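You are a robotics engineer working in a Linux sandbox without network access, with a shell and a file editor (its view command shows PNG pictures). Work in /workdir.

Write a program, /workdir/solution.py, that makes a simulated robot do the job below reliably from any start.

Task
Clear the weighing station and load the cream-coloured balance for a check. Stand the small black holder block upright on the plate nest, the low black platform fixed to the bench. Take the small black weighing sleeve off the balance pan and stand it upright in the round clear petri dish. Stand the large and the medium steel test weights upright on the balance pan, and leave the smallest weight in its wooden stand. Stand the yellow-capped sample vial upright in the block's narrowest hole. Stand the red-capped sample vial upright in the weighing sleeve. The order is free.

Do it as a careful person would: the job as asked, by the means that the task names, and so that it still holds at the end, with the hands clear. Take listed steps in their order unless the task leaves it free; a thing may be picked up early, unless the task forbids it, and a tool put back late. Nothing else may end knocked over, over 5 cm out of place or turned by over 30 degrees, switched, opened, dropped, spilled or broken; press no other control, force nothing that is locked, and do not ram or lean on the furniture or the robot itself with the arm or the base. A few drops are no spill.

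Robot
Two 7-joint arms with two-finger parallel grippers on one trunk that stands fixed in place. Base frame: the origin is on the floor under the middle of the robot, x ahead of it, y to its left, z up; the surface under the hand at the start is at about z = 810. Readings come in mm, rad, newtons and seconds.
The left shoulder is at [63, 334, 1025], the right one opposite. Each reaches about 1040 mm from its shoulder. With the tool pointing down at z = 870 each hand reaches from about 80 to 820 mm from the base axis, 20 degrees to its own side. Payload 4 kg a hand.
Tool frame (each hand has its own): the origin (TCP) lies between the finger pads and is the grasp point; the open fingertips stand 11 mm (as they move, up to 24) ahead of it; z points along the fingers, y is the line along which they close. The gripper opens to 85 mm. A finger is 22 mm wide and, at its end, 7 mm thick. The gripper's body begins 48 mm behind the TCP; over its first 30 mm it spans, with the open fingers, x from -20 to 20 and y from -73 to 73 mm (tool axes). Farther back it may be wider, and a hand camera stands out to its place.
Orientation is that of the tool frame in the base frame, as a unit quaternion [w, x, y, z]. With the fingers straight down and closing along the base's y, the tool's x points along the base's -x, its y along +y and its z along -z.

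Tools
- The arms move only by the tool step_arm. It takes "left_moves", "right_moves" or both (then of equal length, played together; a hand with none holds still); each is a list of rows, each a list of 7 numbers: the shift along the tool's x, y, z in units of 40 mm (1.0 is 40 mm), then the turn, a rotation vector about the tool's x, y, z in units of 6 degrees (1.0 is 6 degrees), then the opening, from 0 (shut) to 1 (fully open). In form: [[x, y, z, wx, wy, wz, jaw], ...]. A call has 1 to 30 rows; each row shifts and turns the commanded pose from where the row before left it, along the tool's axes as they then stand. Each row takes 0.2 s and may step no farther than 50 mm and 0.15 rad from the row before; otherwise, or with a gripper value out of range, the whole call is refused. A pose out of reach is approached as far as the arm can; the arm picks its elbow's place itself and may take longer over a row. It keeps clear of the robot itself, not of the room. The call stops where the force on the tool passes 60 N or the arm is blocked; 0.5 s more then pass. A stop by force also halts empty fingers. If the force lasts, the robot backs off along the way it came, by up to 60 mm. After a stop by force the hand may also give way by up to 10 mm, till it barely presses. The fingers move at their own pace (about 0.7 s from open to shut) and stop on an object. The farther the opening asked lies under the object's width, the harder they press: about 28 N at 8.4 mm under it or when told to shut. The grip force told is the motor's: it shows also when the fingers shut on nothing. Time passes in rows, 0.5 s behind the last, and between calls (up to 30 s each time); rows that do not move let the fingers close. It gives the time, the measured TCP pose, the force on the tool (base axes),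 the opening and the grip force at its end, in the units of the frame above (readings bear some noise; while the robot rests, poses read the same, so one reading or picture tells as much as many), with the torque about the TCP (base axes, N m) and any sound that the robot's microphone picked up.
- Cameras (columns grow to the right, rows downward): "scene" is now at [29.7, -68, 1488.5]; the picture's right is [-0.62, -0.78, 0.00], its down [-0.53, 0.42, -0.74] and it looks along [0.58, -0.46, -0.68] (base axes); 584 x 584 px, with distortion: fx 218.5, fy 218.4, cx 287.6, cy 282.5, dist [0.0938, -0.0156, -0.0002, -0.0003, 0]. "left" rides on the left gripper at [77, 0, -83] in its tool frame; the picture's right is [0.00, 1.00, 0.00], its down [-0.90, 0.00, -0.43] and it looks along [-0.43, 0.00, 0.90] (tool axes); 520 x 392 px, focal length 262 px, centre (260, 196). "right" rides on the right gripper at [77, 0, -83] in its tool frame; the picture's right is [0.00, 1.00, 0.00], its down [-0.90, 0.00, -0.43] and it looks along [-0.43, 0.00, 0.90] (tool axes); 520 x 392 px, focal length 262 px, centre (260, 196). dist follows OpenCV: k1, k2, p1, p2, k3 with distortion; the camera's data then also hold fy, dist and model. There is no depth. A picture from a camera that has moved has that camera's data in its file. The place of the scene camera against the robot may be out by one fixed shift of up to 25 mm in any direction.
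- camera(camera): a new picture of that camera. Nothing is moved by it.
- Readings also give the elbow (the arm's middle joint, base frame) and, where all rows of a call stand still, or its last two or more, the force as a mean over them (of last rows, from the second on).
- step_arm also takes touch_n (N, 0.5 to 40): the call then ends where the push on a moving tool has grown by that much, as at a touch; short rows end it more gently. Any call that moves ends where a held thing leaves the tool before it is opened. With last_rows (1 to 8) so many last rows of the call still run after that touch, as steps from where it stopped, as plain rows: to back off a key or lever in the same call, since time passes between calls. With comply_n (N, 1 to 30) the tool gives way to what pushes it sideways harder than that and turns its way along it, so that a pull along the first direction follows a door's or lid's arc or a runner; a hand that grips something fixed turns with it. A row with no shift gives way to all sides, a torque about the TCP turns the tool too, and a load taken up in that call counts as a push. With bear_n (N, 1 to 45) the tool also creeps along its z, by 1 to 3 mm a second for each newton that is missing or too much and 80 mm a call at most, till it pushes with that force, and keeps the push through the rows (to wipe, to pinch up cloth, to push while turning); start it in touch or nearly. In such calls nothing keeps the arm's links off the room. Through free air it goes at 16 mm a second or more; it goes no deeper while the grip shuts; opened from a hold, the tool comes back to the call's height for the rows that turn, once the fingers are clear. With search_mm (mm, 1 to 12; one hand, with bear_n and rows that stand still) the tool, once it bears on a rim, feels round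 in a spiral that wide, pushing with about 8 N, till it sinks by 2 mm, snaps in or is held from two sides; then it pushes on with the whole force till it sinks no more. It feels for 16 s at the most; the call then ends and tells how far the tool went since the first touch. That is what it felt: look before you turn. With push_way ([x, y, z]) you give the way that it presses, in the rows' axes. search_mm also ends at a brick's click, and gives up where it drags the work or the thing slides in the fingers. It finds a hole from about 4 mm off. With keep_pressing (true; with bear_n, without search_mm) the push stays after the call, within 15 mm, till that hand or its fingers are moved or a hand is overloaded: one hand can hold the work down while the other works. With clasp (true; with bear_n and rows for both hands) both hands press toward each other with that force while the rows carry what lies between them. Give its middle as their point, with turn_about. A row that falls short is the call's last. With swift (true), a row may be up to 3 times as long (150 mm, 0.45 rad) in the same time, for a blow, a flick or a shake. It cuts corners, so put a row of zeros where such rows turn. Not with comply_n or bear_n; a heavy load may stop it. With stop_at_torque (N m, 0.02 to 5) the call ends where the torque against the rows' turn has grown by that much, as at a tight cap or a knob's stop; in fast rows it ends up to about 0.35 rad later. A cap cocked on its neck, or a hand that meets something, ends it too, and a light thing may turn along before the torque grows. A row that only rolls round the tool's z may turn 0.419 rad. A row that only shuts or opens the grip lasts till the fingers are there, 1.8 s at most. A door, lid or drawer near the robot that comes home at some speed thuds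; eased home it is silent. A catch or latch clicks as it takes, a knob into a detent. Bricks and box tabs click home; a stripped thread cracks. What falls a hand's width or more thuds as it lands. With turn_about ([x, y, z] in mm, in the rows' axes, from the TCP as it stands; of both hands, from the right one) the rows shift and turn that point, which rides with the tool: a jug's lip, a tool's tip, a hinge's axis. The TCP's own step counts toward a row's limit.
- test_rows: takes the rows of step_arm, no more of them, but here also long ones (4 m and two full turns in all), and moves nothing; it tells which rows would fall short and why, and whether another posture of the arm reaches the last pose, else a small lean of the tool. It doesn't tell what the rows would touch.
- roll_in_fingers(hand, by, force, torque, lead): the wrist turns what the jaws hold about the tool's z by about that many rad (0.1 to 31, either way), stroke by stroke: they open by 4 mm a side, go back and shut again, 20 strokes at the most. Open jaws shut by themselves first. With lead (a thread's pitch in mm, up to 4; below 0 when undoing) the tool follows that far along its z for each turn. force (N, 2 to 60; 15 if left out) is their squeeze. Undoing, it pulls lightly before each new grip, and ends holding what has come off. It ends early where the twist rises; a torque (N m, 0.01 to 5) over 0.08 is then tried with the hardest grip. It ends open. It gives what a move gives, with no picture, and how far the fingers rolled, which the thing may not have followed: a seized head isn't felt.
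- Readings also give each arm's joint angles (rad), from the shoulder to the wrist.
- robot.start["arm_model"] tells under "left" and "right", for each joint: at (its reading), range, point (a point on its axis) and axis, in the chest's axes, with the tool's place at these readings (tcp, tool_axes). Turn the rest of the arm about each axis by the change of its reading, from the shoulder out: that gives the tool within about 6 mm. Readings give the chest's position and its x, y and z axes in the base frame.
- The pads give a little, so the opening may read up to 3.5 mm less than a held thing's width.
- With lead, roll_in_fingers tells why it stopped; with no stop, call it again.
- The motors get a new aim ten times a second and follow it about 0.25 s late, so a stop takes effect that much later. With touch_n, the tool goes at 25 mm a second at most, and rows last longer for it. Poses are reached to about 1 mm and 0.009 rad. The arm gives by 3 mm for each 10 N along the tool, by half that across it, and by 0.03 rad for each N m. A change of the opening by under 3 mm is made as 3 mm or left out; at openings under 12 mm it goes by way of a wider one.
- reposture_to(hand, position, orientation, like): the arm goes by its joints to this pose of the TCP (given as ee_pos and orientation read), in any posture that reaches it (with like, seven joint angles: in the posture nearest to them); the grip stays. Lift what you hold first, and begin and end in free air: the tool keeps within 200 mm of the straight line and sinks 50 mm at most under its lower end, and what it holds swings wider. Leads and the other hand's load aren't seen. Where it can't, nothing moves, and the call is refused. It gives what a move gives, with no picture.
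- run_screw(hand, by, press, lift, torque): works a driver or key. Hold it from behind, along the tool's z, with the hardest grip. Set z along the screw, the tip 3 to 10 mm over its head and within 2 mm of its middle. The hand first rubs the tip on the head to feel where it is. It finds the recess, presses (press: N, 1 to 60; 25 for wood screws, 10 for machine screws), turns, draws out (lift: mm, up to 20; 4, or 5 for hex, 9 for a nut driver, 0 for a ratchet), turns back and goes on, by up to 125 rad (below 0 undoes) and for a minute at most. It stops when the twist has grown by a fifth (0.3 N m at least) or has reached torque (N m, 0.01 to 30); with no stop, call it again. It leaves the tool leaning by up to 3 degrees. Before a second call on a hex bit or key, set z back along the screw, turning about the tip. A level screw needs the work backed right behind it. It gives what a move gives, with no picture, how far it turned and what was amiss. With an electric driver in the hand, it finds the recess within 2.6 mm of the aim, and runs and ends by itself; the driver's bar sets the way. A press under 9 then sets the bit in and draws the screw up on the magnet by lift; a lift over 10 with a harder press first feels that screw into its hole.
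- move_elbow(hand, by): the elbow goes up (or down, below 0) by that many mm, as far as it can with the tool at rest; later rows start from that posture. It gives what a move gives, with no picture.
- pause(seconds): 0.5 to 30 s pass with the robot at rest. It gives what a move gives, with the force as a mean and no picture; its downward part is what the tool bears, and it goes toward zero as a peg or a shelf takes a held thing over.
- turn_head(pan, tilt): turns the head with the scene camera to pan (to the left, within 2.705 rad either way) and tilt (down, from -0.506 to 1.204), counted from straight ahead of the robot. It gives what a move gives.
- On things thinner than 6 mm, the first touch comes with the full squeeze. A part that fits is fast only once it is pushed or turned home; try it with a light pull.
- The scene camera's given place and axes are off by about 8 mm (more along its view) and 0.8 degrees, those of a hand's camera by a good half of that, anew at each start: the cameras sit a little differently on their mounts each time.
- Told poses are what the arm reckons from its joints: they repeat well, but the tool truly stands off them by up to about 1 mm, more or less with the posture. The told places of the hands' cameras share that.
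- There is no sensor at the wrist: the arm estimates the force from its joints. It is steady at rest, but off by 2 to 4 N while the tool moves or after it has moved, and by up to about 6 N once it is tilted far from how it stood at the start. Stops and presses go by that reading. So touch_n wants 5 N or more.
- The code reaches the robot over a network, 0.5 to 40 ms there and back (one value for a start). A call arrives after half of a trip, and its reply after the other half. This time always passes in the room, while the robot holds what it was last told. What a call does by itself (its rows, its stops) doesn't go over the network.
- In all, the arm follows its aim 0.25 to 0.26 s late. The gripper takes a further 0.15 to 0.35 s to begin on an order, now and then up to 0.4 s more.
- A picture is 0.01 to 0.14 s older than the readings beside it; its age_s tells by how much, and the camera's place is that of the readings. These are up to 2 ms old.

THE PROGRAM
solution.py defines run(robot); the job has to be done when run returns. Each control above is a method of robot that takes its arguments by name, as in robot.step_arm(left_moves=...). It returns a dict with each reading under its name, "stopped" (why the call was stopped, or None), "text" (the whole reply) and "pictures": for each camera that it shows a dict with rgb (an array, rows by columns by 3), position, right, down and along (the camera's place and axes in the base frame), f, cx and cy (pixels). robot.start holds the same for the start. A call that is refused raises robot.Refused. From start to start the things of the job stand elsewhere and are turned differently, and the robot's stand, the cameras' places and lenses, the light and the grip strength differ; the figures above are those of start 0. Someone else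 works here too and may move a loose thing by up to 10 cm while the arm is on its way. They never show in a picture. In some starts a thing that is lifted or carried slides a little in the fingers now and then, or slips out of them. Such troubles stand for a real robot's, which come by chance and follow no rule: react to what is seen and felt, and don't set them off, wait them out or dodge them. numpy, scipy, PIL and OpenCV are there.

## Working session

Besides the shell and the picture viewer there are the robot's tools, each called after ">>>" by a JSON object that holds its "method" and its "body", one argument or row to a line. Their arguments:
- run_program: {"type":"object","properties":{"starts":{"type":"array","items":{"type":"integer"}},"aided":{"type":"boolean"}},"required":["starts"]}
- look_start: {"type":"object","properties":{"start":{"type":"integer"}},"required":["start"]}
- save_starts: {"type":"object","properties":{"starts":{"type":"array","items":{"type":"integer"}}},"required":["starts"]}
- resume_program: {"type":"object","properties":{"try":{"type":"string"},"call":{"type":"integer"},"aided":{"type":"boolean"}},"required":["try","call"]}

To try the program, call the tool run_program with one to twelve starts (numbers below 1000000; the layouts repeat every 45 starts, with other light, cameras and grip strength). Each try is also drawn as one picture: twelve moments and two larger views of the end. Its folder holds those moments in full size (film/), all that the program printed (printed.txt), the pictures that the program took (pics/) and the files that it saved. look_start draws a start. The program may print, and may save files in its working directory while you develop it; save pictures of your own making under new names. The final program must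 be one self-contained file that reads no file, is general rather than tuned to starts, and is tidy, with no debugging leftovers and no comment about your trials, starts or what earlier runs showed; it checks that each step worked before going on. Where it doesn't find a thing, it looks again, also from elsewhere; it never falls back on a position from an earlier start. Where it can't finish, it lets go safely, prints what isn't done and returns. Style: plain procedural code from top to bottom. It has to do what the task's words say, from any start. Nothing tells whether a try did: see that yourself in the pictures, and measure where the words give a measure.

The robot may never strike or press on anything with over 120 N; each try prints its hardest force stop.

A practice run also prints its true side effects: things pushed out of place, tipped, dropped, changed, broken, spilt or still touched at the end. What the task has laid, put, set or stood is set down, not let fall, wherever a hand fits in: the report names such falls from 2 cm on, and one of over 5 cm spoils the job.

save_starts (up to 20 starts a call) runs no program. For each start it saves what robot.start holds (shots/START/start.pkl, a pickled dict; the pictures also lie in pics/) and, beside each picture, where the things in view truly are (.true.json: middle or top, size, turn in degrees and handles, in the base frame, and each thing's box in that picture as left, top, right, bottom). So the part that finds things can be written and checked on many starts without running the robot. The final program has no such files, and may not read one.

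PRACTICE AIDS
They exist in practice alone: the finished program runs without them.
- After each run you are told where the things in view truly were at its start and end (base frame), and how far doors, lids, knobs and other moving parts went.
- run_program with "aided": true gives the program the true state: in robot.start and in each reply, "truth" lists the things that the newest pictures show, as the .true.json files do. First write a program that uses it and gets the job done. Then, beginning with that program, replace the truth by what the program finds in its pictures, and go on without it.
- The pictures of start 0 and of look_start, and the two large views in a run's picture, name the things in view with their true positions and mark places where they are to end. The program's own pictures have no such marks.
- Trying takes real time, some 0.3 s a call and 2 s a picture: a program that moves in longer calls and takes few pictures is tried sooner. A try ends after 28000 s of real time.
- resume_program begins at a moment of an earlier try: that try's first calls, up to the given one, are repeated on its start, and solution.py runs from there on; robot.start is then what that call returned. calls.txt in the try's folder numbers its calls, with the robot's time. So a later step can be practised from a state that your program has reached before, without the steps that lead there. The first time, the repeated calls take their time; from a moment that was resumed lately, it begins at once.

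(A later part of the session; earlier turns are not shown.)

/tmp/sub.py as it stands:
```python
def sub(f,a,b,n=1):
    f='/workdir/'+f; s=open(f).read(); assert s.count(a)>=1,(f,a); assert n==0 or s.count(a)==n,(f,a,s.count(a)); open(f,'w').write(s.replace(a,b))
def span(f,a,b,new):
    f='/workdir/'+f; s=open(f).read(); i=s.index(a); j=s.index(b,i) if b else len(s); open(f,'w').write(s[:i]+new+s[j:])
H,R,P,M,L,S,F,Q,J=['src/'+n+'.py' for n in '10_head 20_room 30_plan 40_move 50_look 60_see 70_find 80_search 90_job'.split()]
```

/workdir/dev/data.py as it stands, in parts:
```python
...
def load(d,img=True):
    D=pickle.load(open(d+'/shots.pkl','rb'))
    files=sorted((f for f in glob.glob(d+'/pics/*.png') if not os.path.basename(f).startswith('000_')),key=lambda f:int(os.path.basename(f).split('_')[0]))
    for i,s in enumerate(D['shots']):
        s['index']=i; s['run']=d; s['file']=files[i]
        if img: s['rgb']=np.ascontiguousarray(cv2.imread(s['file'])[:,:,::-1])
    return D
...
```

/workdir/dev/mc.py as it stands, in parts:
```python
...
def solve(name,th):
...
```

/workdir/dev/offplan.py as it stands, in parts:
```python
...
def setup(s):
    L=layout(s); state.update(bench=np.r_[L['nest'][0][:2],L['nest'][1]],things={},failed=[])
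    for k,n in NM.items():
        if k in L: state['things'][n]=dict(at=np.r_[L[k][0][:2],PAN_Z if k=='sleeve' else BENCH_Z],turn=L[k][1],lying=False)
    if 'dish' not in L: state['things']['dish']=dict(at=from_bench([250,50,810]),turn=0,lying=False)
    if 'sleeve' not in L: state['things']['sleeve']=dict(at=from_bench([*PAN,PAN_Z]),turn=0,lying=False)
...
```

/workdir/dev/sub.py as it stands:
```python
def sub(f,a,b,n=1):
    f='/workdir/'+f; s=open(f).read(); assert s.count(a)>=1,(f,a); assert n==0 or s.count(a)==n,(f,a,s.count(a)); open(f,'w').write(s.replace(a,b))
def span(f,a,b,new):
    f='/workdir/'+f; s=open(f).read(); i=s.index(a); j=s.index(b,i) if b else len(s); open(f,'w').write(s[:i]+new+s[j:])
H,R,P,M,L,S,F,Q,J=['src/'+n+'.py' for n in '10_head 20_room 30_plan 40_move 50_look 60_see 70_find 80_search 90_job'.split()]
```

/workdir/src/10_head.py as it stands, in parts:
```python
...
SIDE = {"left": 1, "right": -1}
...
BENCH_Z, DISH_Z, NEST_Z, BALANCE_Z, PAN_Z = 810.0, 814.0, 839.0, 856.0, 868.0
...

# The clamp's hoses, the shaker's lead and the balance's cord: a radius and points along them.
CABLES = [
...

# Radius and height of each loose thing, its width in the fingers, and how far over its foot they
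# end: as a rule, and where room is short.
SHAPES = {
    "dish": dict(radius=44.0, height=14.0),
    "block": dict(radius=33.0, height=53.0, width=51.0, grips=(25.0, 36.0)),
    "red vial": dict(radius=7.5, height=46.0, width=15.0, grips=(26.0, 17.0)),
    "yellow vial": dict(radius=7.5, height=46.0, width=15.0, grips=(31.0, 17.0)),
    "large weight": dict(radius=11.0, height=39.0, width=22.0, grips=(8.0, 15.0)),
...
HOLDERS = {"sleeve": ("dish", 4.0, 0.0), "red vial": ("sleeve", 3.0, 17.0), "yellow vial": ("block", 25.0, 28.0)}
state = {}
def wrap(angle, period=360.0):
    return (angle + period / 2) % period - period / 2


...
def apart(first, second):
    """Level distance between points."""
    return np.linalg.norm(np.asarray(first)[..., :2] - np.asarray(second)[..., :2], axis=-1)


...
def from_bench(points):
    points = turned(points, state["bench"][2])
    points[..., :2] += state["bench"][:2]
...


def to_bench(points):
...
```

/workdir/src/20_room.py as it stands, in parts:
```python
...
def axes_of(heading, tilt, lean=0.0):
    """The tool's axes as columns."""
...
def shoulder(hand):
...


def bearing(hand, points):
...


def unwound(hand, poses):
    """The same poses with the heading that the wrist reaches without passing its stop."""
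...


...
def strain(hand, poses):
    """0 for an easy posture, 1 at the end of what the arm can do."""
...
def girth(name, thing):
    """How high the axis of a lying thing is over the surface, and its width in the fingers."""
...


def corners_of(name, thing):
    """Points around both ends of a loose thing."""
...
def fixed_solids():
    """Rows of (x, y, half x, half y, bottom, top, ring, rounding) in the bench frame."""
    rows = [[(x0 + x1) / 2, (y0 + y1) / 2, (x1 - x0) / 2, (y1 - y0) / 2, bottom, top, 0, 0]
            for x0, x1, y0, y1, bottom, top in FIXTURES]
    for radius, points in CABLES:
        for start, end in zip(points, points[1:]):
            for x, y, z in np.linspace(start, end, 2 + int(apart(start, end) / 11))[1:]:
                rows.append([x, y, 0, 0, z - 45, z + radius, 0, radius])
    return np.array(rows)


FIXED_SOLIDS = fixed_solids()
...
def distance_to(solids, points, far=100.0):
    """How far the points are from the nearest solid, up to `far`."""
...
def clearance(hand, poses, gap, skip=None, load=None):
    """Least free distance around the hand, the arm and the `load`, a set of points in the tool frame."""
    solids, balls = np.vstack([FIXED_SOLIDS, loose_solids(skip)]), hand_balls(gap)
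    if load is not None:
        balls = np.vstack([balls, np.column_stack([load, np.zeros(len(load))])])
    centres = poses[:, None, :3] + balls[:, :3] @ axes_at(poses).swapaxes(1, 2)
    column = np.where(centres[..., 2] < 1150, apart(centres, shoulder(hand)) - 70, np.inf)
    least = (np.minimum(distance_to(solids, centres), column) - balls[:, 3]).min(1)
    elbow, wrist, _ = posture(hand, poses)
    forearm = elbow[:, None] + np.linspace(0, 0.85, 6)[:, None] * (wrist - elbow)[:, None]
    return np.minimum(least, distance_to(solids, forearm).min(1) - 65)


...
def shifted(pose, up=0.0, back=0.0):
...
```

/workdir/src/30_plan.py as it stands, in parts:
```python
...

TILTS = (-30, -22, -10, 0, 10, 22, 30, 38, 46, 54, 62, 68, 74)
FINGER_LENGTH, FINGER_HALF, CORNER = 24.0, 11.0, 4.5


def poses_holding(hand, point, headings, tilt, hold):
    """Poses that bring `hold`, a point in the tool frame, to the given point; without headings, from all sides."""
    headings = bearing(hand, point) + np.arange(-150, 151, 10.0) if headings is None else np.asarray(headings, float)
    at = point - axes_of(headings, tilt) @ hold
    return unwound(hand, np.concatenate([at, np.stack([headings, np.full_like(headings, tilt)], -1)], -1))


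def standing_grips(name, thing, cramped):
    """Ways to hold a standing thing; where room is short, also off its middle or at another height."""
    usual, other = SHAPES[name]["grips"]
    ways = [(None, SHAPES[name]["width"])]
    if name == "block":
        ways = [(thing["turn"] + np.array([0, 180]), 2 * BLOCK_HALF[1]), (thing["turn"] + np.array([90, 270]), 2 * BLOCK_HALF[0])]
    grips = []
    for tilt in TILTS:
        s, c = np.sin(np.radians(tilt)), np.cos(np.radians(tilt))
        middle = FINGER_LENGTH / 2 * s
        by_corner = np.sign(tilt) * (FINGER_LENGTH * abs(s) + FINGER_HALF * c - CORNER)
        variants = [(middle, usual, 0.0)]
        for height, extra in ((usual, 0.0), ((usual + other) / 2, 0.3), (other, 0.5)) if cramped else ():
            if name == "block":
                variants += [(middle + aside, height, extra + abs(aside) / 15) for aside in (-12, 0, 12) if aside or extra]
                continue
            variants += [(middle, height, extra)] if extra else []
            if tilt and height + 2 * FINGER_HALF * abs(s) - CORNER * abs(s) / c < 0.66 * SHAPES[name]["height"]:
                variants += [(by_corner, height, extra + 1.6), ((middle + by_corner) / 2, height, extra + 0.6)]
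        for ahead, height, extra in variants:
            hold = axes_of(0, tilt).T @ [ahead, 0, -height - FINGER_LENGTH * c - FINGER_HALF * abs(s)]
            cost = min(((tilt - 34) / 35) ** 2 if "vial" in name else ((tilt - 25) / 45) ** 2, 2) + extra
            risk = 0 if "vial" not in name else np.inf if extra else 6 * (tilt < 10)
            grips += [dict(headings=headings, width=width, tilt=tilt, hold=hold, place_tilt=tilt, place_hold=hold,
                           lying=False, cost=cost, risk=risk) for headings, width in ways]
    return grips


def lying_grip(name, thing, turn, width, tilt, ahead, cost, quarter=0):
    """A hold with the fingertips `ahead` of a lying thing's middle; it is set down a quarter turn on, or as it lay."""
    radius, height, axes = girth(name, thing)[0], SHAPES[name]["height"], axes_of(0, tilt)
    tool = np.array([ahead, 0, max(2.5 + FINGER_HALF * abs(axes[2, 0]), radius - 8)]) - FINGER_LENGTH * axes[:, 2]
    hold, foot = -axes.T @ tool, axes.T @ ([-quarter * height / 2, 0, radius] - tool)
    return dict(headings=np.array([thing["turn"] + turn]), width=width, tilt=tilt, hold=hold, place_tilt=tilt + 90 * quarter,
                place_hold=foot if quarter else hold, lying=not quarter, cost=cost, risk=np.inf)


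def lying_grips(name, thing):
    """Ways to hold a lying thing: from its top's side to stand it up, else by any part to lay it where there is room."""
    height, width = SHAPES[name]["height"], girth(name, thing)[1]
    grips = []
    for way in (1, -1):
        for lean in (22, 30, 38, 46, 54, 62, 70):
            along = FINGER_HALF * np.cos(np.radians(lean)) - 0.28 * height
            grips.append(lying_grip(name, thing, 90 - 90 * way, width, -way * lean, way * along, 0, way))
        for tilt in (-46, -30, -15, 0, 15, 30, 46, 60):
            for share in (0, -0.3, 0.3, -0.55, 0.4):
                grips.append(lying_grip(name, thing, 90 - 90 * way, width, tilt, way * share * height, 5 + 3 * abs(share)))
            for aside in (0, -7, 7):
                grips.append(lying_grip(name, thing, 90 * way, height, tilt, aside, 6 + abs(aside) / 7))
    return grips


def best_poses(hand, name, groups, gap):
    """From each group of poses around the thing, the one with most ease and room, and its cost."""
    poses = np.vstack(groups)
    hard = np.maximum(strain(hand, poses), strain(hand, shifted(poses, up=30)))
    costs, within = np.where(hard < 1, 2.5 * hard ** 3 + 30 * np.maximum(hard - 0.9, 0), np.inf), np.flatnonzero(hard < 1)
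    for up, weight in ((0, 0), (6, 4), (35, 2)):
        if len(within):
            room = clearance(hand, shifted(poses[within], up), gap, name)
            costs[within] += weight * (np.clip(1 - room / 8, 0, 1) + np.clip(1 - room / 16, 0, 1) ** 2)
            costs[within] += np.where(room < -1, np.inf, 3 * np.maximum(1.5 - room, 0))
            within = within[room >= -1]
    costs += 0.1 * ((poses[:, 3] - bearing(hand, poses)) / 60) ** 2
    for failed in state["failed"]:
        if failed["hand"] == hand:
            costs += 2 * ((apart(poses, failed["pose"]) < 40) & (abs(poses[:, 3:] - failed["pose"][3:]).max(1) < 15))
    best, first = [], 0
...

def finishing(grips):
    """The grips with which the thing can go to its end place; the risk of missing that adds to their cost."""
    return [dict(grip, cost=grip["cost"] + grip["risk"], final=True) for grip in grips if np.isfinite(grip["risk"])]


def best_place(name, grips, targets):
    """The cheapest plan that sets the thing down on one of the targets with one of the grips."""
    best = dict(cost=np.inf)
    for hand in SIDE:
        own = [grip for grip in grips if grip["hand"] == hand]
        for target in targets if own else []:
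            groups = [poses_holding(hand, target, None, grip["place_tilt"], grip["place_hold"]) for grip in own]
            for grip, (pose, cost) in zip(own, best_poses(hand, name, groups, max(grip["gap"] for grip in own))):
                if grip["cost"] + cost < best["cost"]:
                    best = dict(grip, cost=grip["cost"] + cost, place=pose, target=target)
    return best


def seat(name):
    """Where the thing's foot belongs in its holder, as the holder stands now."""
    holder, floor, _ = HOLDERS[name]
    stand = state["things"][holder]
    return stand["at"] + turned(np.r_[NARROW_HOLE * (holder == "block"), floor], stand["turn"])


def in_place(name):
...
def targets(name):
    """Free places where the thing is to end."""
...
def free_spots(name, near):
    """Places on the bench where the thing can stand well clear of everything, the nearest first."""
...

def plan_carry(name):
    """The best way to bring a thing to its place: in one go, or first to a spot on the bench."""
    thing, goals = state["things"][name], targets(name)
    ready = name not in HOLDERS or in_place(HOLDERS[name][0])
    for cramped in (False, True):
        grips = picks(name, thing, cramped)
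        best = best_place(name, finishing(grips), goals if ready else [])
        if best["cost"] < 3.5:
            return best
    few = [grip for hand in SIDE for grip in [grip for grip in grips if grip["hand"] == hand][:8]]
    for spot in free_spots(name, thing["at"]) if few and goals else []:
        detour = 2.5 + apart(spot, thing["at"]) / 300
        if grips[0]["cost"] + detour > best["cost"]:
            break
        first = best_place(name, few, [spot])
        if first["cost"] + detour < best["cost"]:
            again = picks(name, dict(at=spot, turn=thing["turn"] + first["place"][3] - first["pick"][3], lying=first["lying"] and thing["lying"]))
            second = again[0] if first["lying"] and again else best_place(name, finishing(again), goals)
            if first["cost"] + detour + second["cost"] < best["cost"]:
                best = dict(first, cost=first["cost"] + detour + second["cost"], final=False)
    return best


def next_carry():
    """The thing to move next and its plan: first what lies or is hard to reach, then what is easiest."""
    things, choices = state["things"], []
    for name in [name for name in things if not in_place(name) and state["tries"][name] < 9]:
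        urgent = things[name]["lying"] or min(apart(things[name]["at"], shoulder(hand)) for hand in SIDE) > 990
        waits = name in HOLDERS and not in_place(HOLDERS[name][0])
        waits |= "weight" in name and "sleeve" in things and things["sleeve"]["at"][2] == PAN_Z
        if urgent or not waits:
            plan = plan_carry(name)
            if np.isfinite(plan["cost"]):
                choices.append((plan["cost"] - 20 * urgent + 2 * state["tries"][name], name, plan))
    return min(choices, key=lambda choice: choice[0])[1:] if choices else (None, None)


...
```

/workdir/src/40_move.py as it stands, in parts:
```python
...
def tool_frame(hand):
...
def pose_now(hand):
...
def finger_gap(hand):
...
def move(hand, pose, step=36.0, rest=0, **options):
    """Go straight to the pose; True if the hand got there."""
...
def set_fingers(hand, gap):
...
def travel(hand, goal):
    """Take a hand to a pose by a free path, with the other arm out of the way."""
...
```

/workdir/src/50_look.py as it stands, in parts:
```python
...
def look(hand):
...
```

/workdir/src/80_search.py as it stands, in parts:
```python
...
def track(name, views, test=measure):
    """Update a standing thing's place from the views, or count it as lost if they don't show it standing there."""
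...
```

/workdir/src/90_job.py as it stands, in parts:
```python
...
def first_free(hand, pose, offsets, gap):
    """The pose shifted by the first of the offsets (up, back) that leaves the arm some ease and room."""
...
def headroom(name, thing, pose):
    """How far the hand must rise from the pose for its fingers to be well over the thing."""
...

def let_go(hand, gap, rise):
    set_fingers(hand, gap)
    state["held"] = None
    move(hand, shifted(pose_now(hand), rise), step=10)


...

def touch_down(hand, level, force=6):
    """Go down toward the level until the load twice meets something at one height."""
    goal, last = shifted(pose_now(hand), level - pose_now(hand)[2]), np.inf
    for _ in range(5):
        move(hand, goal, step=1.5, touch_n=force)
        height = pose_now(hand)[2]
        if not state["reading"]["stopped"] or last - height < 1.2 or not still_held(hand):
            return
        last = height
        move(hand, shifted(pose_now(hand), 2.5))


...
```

View /tmp/m.png

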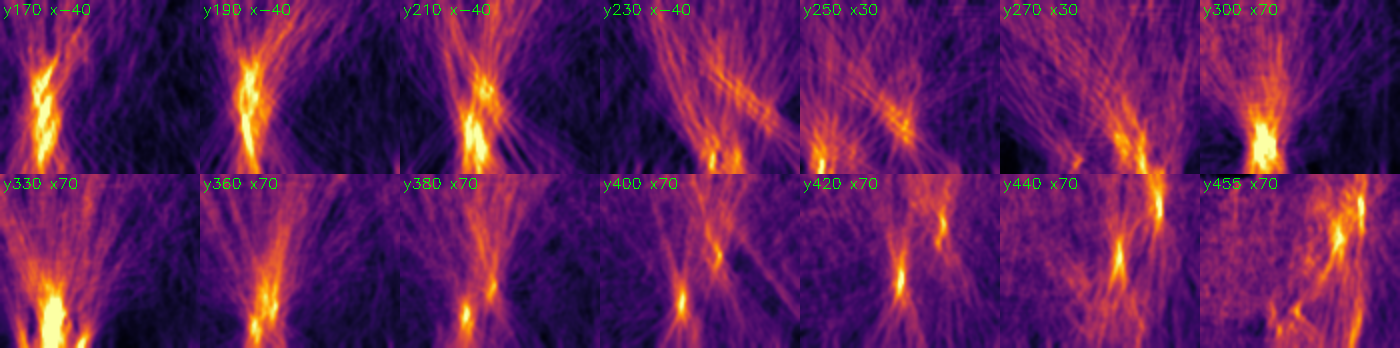

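```bash
cd /workdir; python3 - <<'E'
exec(open('/workdir/dev/sub.py').read())
span(H,"# The clamp's hoses","# Radius and height",'''# The clamp's hoses, the shaker's two leads and the balance's cord: a radius and points along them.
CABLES = [
    (7, [(-18, 155, 850), (-16, 190, 852), (0, 215, 853), (25, 232, 853), (80, 252, 832), (95, 272, 820), (105, 283, 815)]),
    (7, [(-18, 155, 830), (-17, 190, 830), (-4, 210, 824), (20, 230, 816), (42, 251, 813), (85, 275, 813)]),
    (5, [(104, 283, 815), (100, 300, 821), (99, 335, 822), (107, 360, 829), (117, 380, 840), (141, 420, 871), (149, 440, 879),
         (150, 455, 880), (143, 464, 879), (131, 466, 878)]),
    (3.5, [(96, 340, 820), (103, 380, 825), (110, 400, 830), (130, 440, 853), (140, 457, 863), (140, 474, 868), (131, 476, 868)]),
    (10, [(445, 369, 815), (475, 374, 945), (505, 380, 1075)]),
]

''')
sub(R,'''            for x, y, z in np.linspace(start, end, 2 + int(apart(start, end) / 11))[1:]:
                rows.append([x, y, 0, 0, z - 45, z + radius, 0, radius])''','''            count = 1 + int(apart(start, end) / (1.7 * radius))
            rise = abs(end[2] - start[2]) / count / 2 + radius
            rows += [[x, y, 0, 0, z - rise, z + rise, 0, radius] for x, y, z in np.linspace(start, end, 2 * count + 1)[1::2]]''')
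sub(R,'''    return np.minimum(least, distance_to(solids, forearm).min(1) - 65)''','''    room = distance_to(solids, forearm).min(1) - 53
    return np.minimum(least, np.maximum(0.4 * room, room - 12))  # the elbow may swing a little''')
span(P,'TILTS = ','def standing_grips','''TILTS = (-30, -22, -10, 0, 10, 22, 30, 38, 46, 54, 62, 68, 74)
SWIVELS = np.arange(-150, 151, 10.0)
FINGER_LENGTH, FINGER_HALF, CORNER = 24.0, 11.0, 4.5


def poses_holding(hand, point, headings, tilt, hold):
    """Poses that bring `hold`, a point in the tool frame, to the given point; without headings, from all sides in reach."""
    if headings is None:
        headings = bearing(hand, point) + SWIVELS / (5 if apart(point, shoulder(hand)) > 980 else 1)
    at = point - axes_of(headings, tilt) @ hold
    return unwound(hand, np.column_stack([at, headings, np.full(len(at), tilt)]))


''')
sub(P,'''            grips += [dict(headings=headings, width=width, tilt=tilt, hold=hold, place_tilt=tilt, place_hold=hold,
                           lying=False, cost=cost, risk=risk) for headings, width in ways]''',
'''            grips += [dict(headings=headings, width=width, gap=width + (9 if cramped else 14), tilt=tilt, hold=hold, slant=0,
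                           place_tilt=tilt, place_hold=hold, lying=False, cost=cost, risk=risk) for headings, width in ways]''')
span(P,'def lying_grip(','def finishing','''def lying_grip(name, thing, turn, width, tilt, ahead, cost, quarter=0):
    """A hold with the fingertips `ahead` of a lying thing's middle; it is set down a quarter turn on, or as it lay."""
    radius, height, axes = girth(name, thing)[0], SHAPES[name]["height"], axes_of(0, tilt)
    tool = np.array([ahead, 0, max(2.5 + FINGER_HALF * abs(axes[2, 0]), radius - 8)]) - FINGER_LENGTH * axes[:, 2]
    hold, foot = -axes.T @ tool, axes.T @ ([-quarter * height / 2, 0, radius] - tool)
    return dict(headings=np.array([thing["turn"] + turn]), width=width, gap=width + 9, tilt=tilt, hold=hold, slant=0, turn=turn,
                place_tilt=tilt + 90 * quarter, place_hold=foot if quarter else hold, lying=not quarter, cost=cost, risk=np.inf)


def lying_grips(name, thing):
    """Ways to hold a lying thing: from its top's side to stand it up, else by any part to lay it where there is room."""
    height, width = SHAPES[name]["height"], girth(name, thing)[1]
    upright, flat = [], []
    for way in (1, -1):
        for lean in (22, 30, 38, 46, 54, 62, 70):
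            along = FINGER_HALF * np.cos(np.radians(lean)) - 0.28 * height
            upright.append(lying_grip(name, thing, 90 - 90 * way, width, -way * lean, way * along, 0, way))
        for tilt in (-46, -30, -15, 0, 10, 20, 30, 38, 46, 54, 62, 70):
            for share in (0, -0.3, 0.3, -0.55, 0.4):
                flat.append(lying_grip(name, thing, 90 - 90 * way, width, tilt, way * share * height, 5 + 3 * abs(share)))
            for aside in (0, -7, 7):
                flat.append(lying_grip(name, thing, 90 * way, height, tilt, aside, 6 + abs(aside) / 7))
    askew = [dict(grip, headings=grip["headings"] + [-25, -13, 13, 25], gap=grip["gap"] + 9, cost=grip["cost"] + 2) for grip in flat]
    return upright + flat + askew


def best_poses(hand, name, groups, gap, slants):
    """From each group of poses around the thing, the one with most ease and room, and its cost."""
    poses, back = np.vstack(groups), np.repeat(slants, [len(group) for group in groups])
    rise = np.where(back, SLANT_RISE, 35)
    hard = np.maximum(strain(hand, poses), strain(hand, shifted(poses, rise, back)))
    costs, within = np.where(hard < 1, 2.5 * hard ** 3 + 30 * np.maximum(hard - 0.9, 0), np.inf), np.flatnonzero(hard < 1)
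    for share, weight in ((0, 0), (0.17, 4), (0.55, 0), (1, 2)):
        if len(within):
            room = clearance(hand, shifted(poses[within], share * rise[within], share * back[within]), gap, name)
            costs[within] += weight * (np.clip(1 - room / 8, 0, 1) + np.clip(1 - room / 16, 0, 1) ** 2)
            costs[within] += np.where(room < -1, np.inf, 3 * np.maximum(1.5 - room, 0))
            within = within[room >= -1]
    costs += 0.1 * ((poses[:, 3] - bearing(hand, poses)) / 60) ** 2
    for failed in state["failed"]:
        if failed["hand"] == hand:
            costs += 2 * ((apart(poses, failed["pose"]) < 40) & (abs(poses[:, 3:] - failed["pose"][3:]).max(1) < 15))
    best, first = [], 0
    for group in groups:
        i = first + costs[first:first + len(group)].argmin()
        best.append((poses[i], costs[i]))
        first += len(group)
    return best


def picks(name, thing, cramped=False):
    """The grips that can be had on a thing, the cheapest first; where room is short, the hand may come in aslant."""
    grips, found = lying_grips(name, thing) if thing["lying"] else standing_grips(name, thing, cramped), []
    if cramped:
        slant = SHAPES[name]["radius"] + 28
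        grips += [dict(grip, slant=slant * np.sign(grip["tilt"]), cost=grip["cost"] + 1.5) for grip in grips if abs(grip["tilt"]) >= 20]
    for gap in {grip["gap"] for grip in grips}:
        alike = [grip for grip in grips if grip["gap"] == gap]
        for hand in SIDE:
            groups = [poses_holding(hand, thing["at"], grip["headings"], grip["tilt"], grip["hold"]) for grip in alike]
            for grip, (pose, cost) in zip(alike, best_poses(hand, name, groups, gap, [grip["slant"] for grip in alike])):
                if np.isfinite(cost):
                    found.append(dict(grip, hand=hand, pick=pose, cost=grip["cost"] + cost))
    return sorted(found, key=lambda grip: grip["cost"])


''')
sub(P,'FINGER_LENGTH, FINGER_HALF, CORNER = 24.0, 11.0, 4.5\n','FINGER_LENGTH, FINGER_HALF, CORNER = 24.0, 11.0, 4.5\nSLANT_RISE = 14.0\n')
span(P,'def best_place','def seat','''def laying_headings(hand, target, grip):
    """Headings that lay a thing down with its top toward the arm, so that it can be stood up next."""
    return bearing(hand, target) + SWIVELS[abs(wrap(SWIVELS - grip["turn"])) > 115]


def best_place(name, grips, targets):
    """The cheapest plan that sets the thing down on one of the targets with one of the grips."""
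    best = dict(cost=np.inf)
    for hand in SIDE:
        own = [grip for grip in grips if grip["hand"] == hand]
        for target in targets if own else []:
            groups = [poses_holding(hand, target, laying_headings(hand, target, grip) if grip["lying"] else None,
                                    grip["place_tilt"], grip["place_hold"]) for grip in own]
            for grip, (pose, cost) in zip(own, best_poses(hand, name, groups, max(grip["gap"] for grip in own), [0] * len(own))):
                if grip["cost"] + cost < best["cost"]:
                    best = dict(grip, cost=grip["cost"] + cost, place=pose, target=target)
    return best


''')
span(P,'def plan_carry','def next_carry','''def plan_carry(name):
    """The best way to bring a thing to its place: in one go, or first to a spot on the bench."""
    thing, goals = state["things"][name], targets(name)
    ready = name not in HOLDERS or in_place(HOLDERS[name][0])
    for cramped in (False, True):
        grips = picks(name, thing, cramped)
        best = best_place(name, finishing(grips)[:150], goals if ready else [])
        if best["cost"] < 3.5:
            return best
    few = [grip for hand in SIDE for grip in [grip for grip in grips if grip["hand"] == hand][:12]]
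    for spot in free_spots(name, thing["at"]) if few and goals else []:
        detour = 2.5 + apart(spot, thing["at"]) / 300
        if grips[0]["cost"] + detour > best["cost"]:
            break
        first = best_place(name, few, [spot])
        if first["cost"] + detour < best["cost"]:
            there = dict(at=spot, turn=thing["turn"] + first["place"][3] - first["pick"][3], lying=first["lying"] and thing["lying"])
            again = [grip for grip in picks(name, there) if not grip["lying"]]
            second = best_place(name, again, [spot]) if there["lying"] else best_place(name, finishing(again), goals)
            if first["cost"] + detour + second["cost"] < best["cost"]:
                best = dict(first, cost=first["cost"] + detour + second["cost"], final=False)
    return best


''')
sub(P,'def lying_grips(name, thing):','def lying_grips(name, thing, cramped):')
sub(P,'    return upright + flat + askew','    return upright + flat + askew if cramped else upright')
sub(P,'lying_grips(name, thing) if thing["lying"] else standing_grips(name, thing, cramped), []','(lying_grips if thing["lying"] else standing_grips)(name, thing, cramped), []')
sub(P,'[grip for grip in picks(name, there) if not grip["lying"]]','picks(name, there)')
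span(J,'def let_go','def touch_down','''def let_go(hand, gap, up, back=0.0):
    set_fingers(hand, gap)
    state["held"] = None
    move(hand, shifted(pose_now(hand), up, back), step=10)


def pick_up(name, plan):
    """Close in on the thing, looking again on the way, and grip it; True if it is in the hand."""
    hand, pick, planned, back = plan["hand"], plan["pick"], state["things"][name], plan["slant"]
    up, views = SLANT_RISE if back else headroom(name, planned, pick), []
    offsets = np.outer([2.2, 1.7, 1.3, 1], [up, back]) if back else [(up + 45, 45), (up + 45, 0), (up + 25, 30), (up + 15, 0), (up, 0)]
    set_fingers(hand, plan["gap"])
    if not travel(hand, first_free(hand, pick, offsets, plan["gap"])):
        return False
    for _ in range(2):
        views.append(look(hand))
        if not (planned["lying"] or track(name, views[-1:]) and track(name, views)):
            return False
        thing = state["things"][name]
        heading = plan["pick"][3] + thing["turn"] - planned["turn"]
        pick = poses_holding(hand, thing["at"], [heading], pick[4], plan["hold"])[0]
        if not move(hand, shifted(pick, up, back), step=5, rest=1, touch_n=12):
            move(hand, shifted(pose_now(hand), 30, back), step=10)
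            return False
    if not move(hand, pick, step=4, rest=1, touch_n=12):
        move(hand, shifted(pose_now(hand), up, back), step=10)
        return False
    set_fingers(hand, 0.0)
    if not -3 < finger_gap(hand) - plan["width"] < 6:
        let_go(hand, plan["gap"], up, back)
        return False
    at, axes = tool_frame(hand)
    plan["place_hold"] = (plan["place_hold"] + (thing["at"] - at) @ axes - plan["hold"]) * [1, 0, 1]
    state["held"] = dict(name=name, hand=hand, load=(corners_of(name, thing) - at) @ axes, turn=thing["turn"] - heading)
    del state["things"][name]
    move(hand, shifted(pose_now(hand), SLANT_RISE, back), step=5)
    return True


''')
E
cat > /tmp/a.py <<'E'
exec(open("/workdir/dev/mc.py").read().split("\nif __name__")[0])
print(len(FIXED_SOLIDS))
for s,name,th in pickle.load(open('/tmp/bad_%s.pkl'%sys.argv[1],'rb')):
    setup(s); T=state['things']; T['sleeve']['at']=seat('sleeve'); t=time.time()
    if name=='yellow vial': T['block']['at']=from_bench([0,0,NEST_Z])
    print(s,name,to_bench(th['at'])[:2],solve(name,th),'%.0fs'%(time.time()-t),flush=True)
E
export OMP_NUM_THREADS=1; (python3 /tmp/a.py stand > /tmp/s.txt 2>&1; python3 dev/offplan.py "range(45)" >> /tmp/s.txt 2>&1) & python3 /tmp/a.py lie; wait; cat /tmp/s.txt
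```

```text
127
21 medium weight [171.  447.4] ['17.3', '4.4', '0.4'] 2s
1 red vial [ 24.4 153.2] ['14.6', '4.0', '0.2'] 3s
28 yellow vial [179.    9.1] ['13.7', '4.5', '0.5'] 2s
44 yellow vial [-36.1 -67.1] ['16.2', '5.4', '0.5'] 2s
34 block [45.1 98.1] ['NONE'] 0s
24 medium weight [ -3.6 432.2] ['NONE'] 0s
4 medium weight [ 88.9 433.4] ['18.7', '4.2', '0.4'] 4s
22 medium weight [177.  443.7] ['18.8', '4.1', '0.4'] 2s
26 block [206.5 178.5] ['10.3', '4.1', '0.1'] 2s
38 medium weight [ 65.7 270. ] ['14.6', '4.5', '0.9'] 4s
39 red vial [ 27.6 245.5] ['14.0', '5.7', '1.3'] 5s
39 yellow vial [ 78.5 -54.4] ['17.4', '4.5', '0.6'] 3s
21 medium weight [151.1 428.2] ['40.0', '4.0', '0.3'] 3s
8 large weight [170.8 454.6] ['18.5', '4.1', '0.2'] 3s
27 yellow vial [ 88.8 -25.2] ['31.6', '4.6', '0.5'] 2s
13 block [118.  101.9] ['10.2', '4.4', '0.0'] 2s
23 large weight [-30.5 183.7] ['17.2', '4.4', '0.2'] 4s
26 block [140.7  64.2] ['10.0', '4.5', '0.1'] 2s
1 large weight [113.3 418. ] ['23.1', '4.1', '0.2'] 3s
16 medium weight [184.  461.3] ['27.0', '5.9', '0.9'] 5s
30 large weight [124.6 411.4] ['13.7', '4.0', '0.2'] 2s
41 medium weight [114.8 346.4] ['17.6', '4.1', '0.3'] 3s
38 large weight [155.6 429.5] ['22.3', '5.1', '0.5'] 4s
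127
11 medium weight [  9.8 200.7] ['6.2'] 0s
42 yellow vial [379.5 -98. ] ['NONE'] 0s
39 yellow vial [ 215.3 -258.9] ['NONE'] 0s
20 medium weight [122.1 425.7] ['30.8'] 0s
39 yellow vial [ 253.5 -268.1] ['NONE'] 0s
39 yellow vial [ 344.7 -156.7] ['NONE'] 0s
21 yellow vial [358.  -78.3] ['NONE'] 0s
21 yellow vial [323.7 -86.1] ['NONE'] 0s
3 block [470.3 265.8] ['NONE'] 0s
1 45 yel:r30/2.6 1s
2 0 red:l30/7.2R 6s
3 45 blo:l38/3.6R 5s
5 45 blo:l38/3.3R 3s
7 45 blo:l38/3.7R 3s
10 45 blo:r10/4.2 3s
14 0 blo:r30/3.5 2s
15 45 blo:l46/3.7R 6s
16 90 red:l30/3.0 2s
17 0 red:l30/4.0R 8s
18 0 red:l30/3.9R 4s
19 0 red:r30/2.5 med:r-22/2.9 1s
21 45 blo:l38/3.3R yel:r62/2.6 5s
26 0 red:r22/3.9 5s
27 45 blo:l22/3.2R yel:r68/4.5 6s
29 45 med:r-22/4.0 3s
39 45 yel:r74/13.9R red:r54/2.7 blo:r10/5.7 4s
41 45 blo:l10/3.6R 4s
42 45 yel:l68/8.4R red:l30/13.6R 15s
```

```bash
cd /workdir && ls && ls src dev && wc -l src/*.py && cat dev/build.sh
```

```text
dev
old
pics
runs
shots
solution.py
src
start0
dev:
aid.py
ba.py
base.py
bias.py
build.sh
cab.py
crops.py
data.py
exp_base.py
exp_hook.py
exp_ins.py
exp_lay.py
exp_peck.py
exp_sway.py
explore.py
fing.py
fix.py
geo.py
geofit.py
layouts.py
lb.py
lb2.py
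lg
lt
lw.pkl
lw.py
lw2.py
lyblock.py
lying.py
lyrect.py
lytest.py
mc.py
mem.py
mont.py
off.py
offplan.py
post.py
poststat.py
rect.py
show.py
src_027
sub.py
sum.sh
trials.sh
wrap.py
wset.py
wtest.py
wtest2.py
wtest3.py

src:
10_head.py
20_room.py
30_plan.py
40_move.py
50_look.py
60_see.py
70_find.py
80_search.py
90_job.py
  119 src/10_head.py
  188 src/20_room.py
  254 src/30_plan.py
  153 src/40_move.py
   69 src/50_look.py
  103 src/60_see.py
  219 src/70_find.py
  207 src/80_search.py
  234 src/90_job.py
 1546 total
#!/bin/bash
cd /workdir
if [ "$1" = final ]; then cat src/[1-9]*.py > solution.py
else cat src/[1-9]*.py dev/wrap.py $1 > solution.py; fi
python3 -c "import ast;ast.parse(open('/workdir/solution.py').read())"
```

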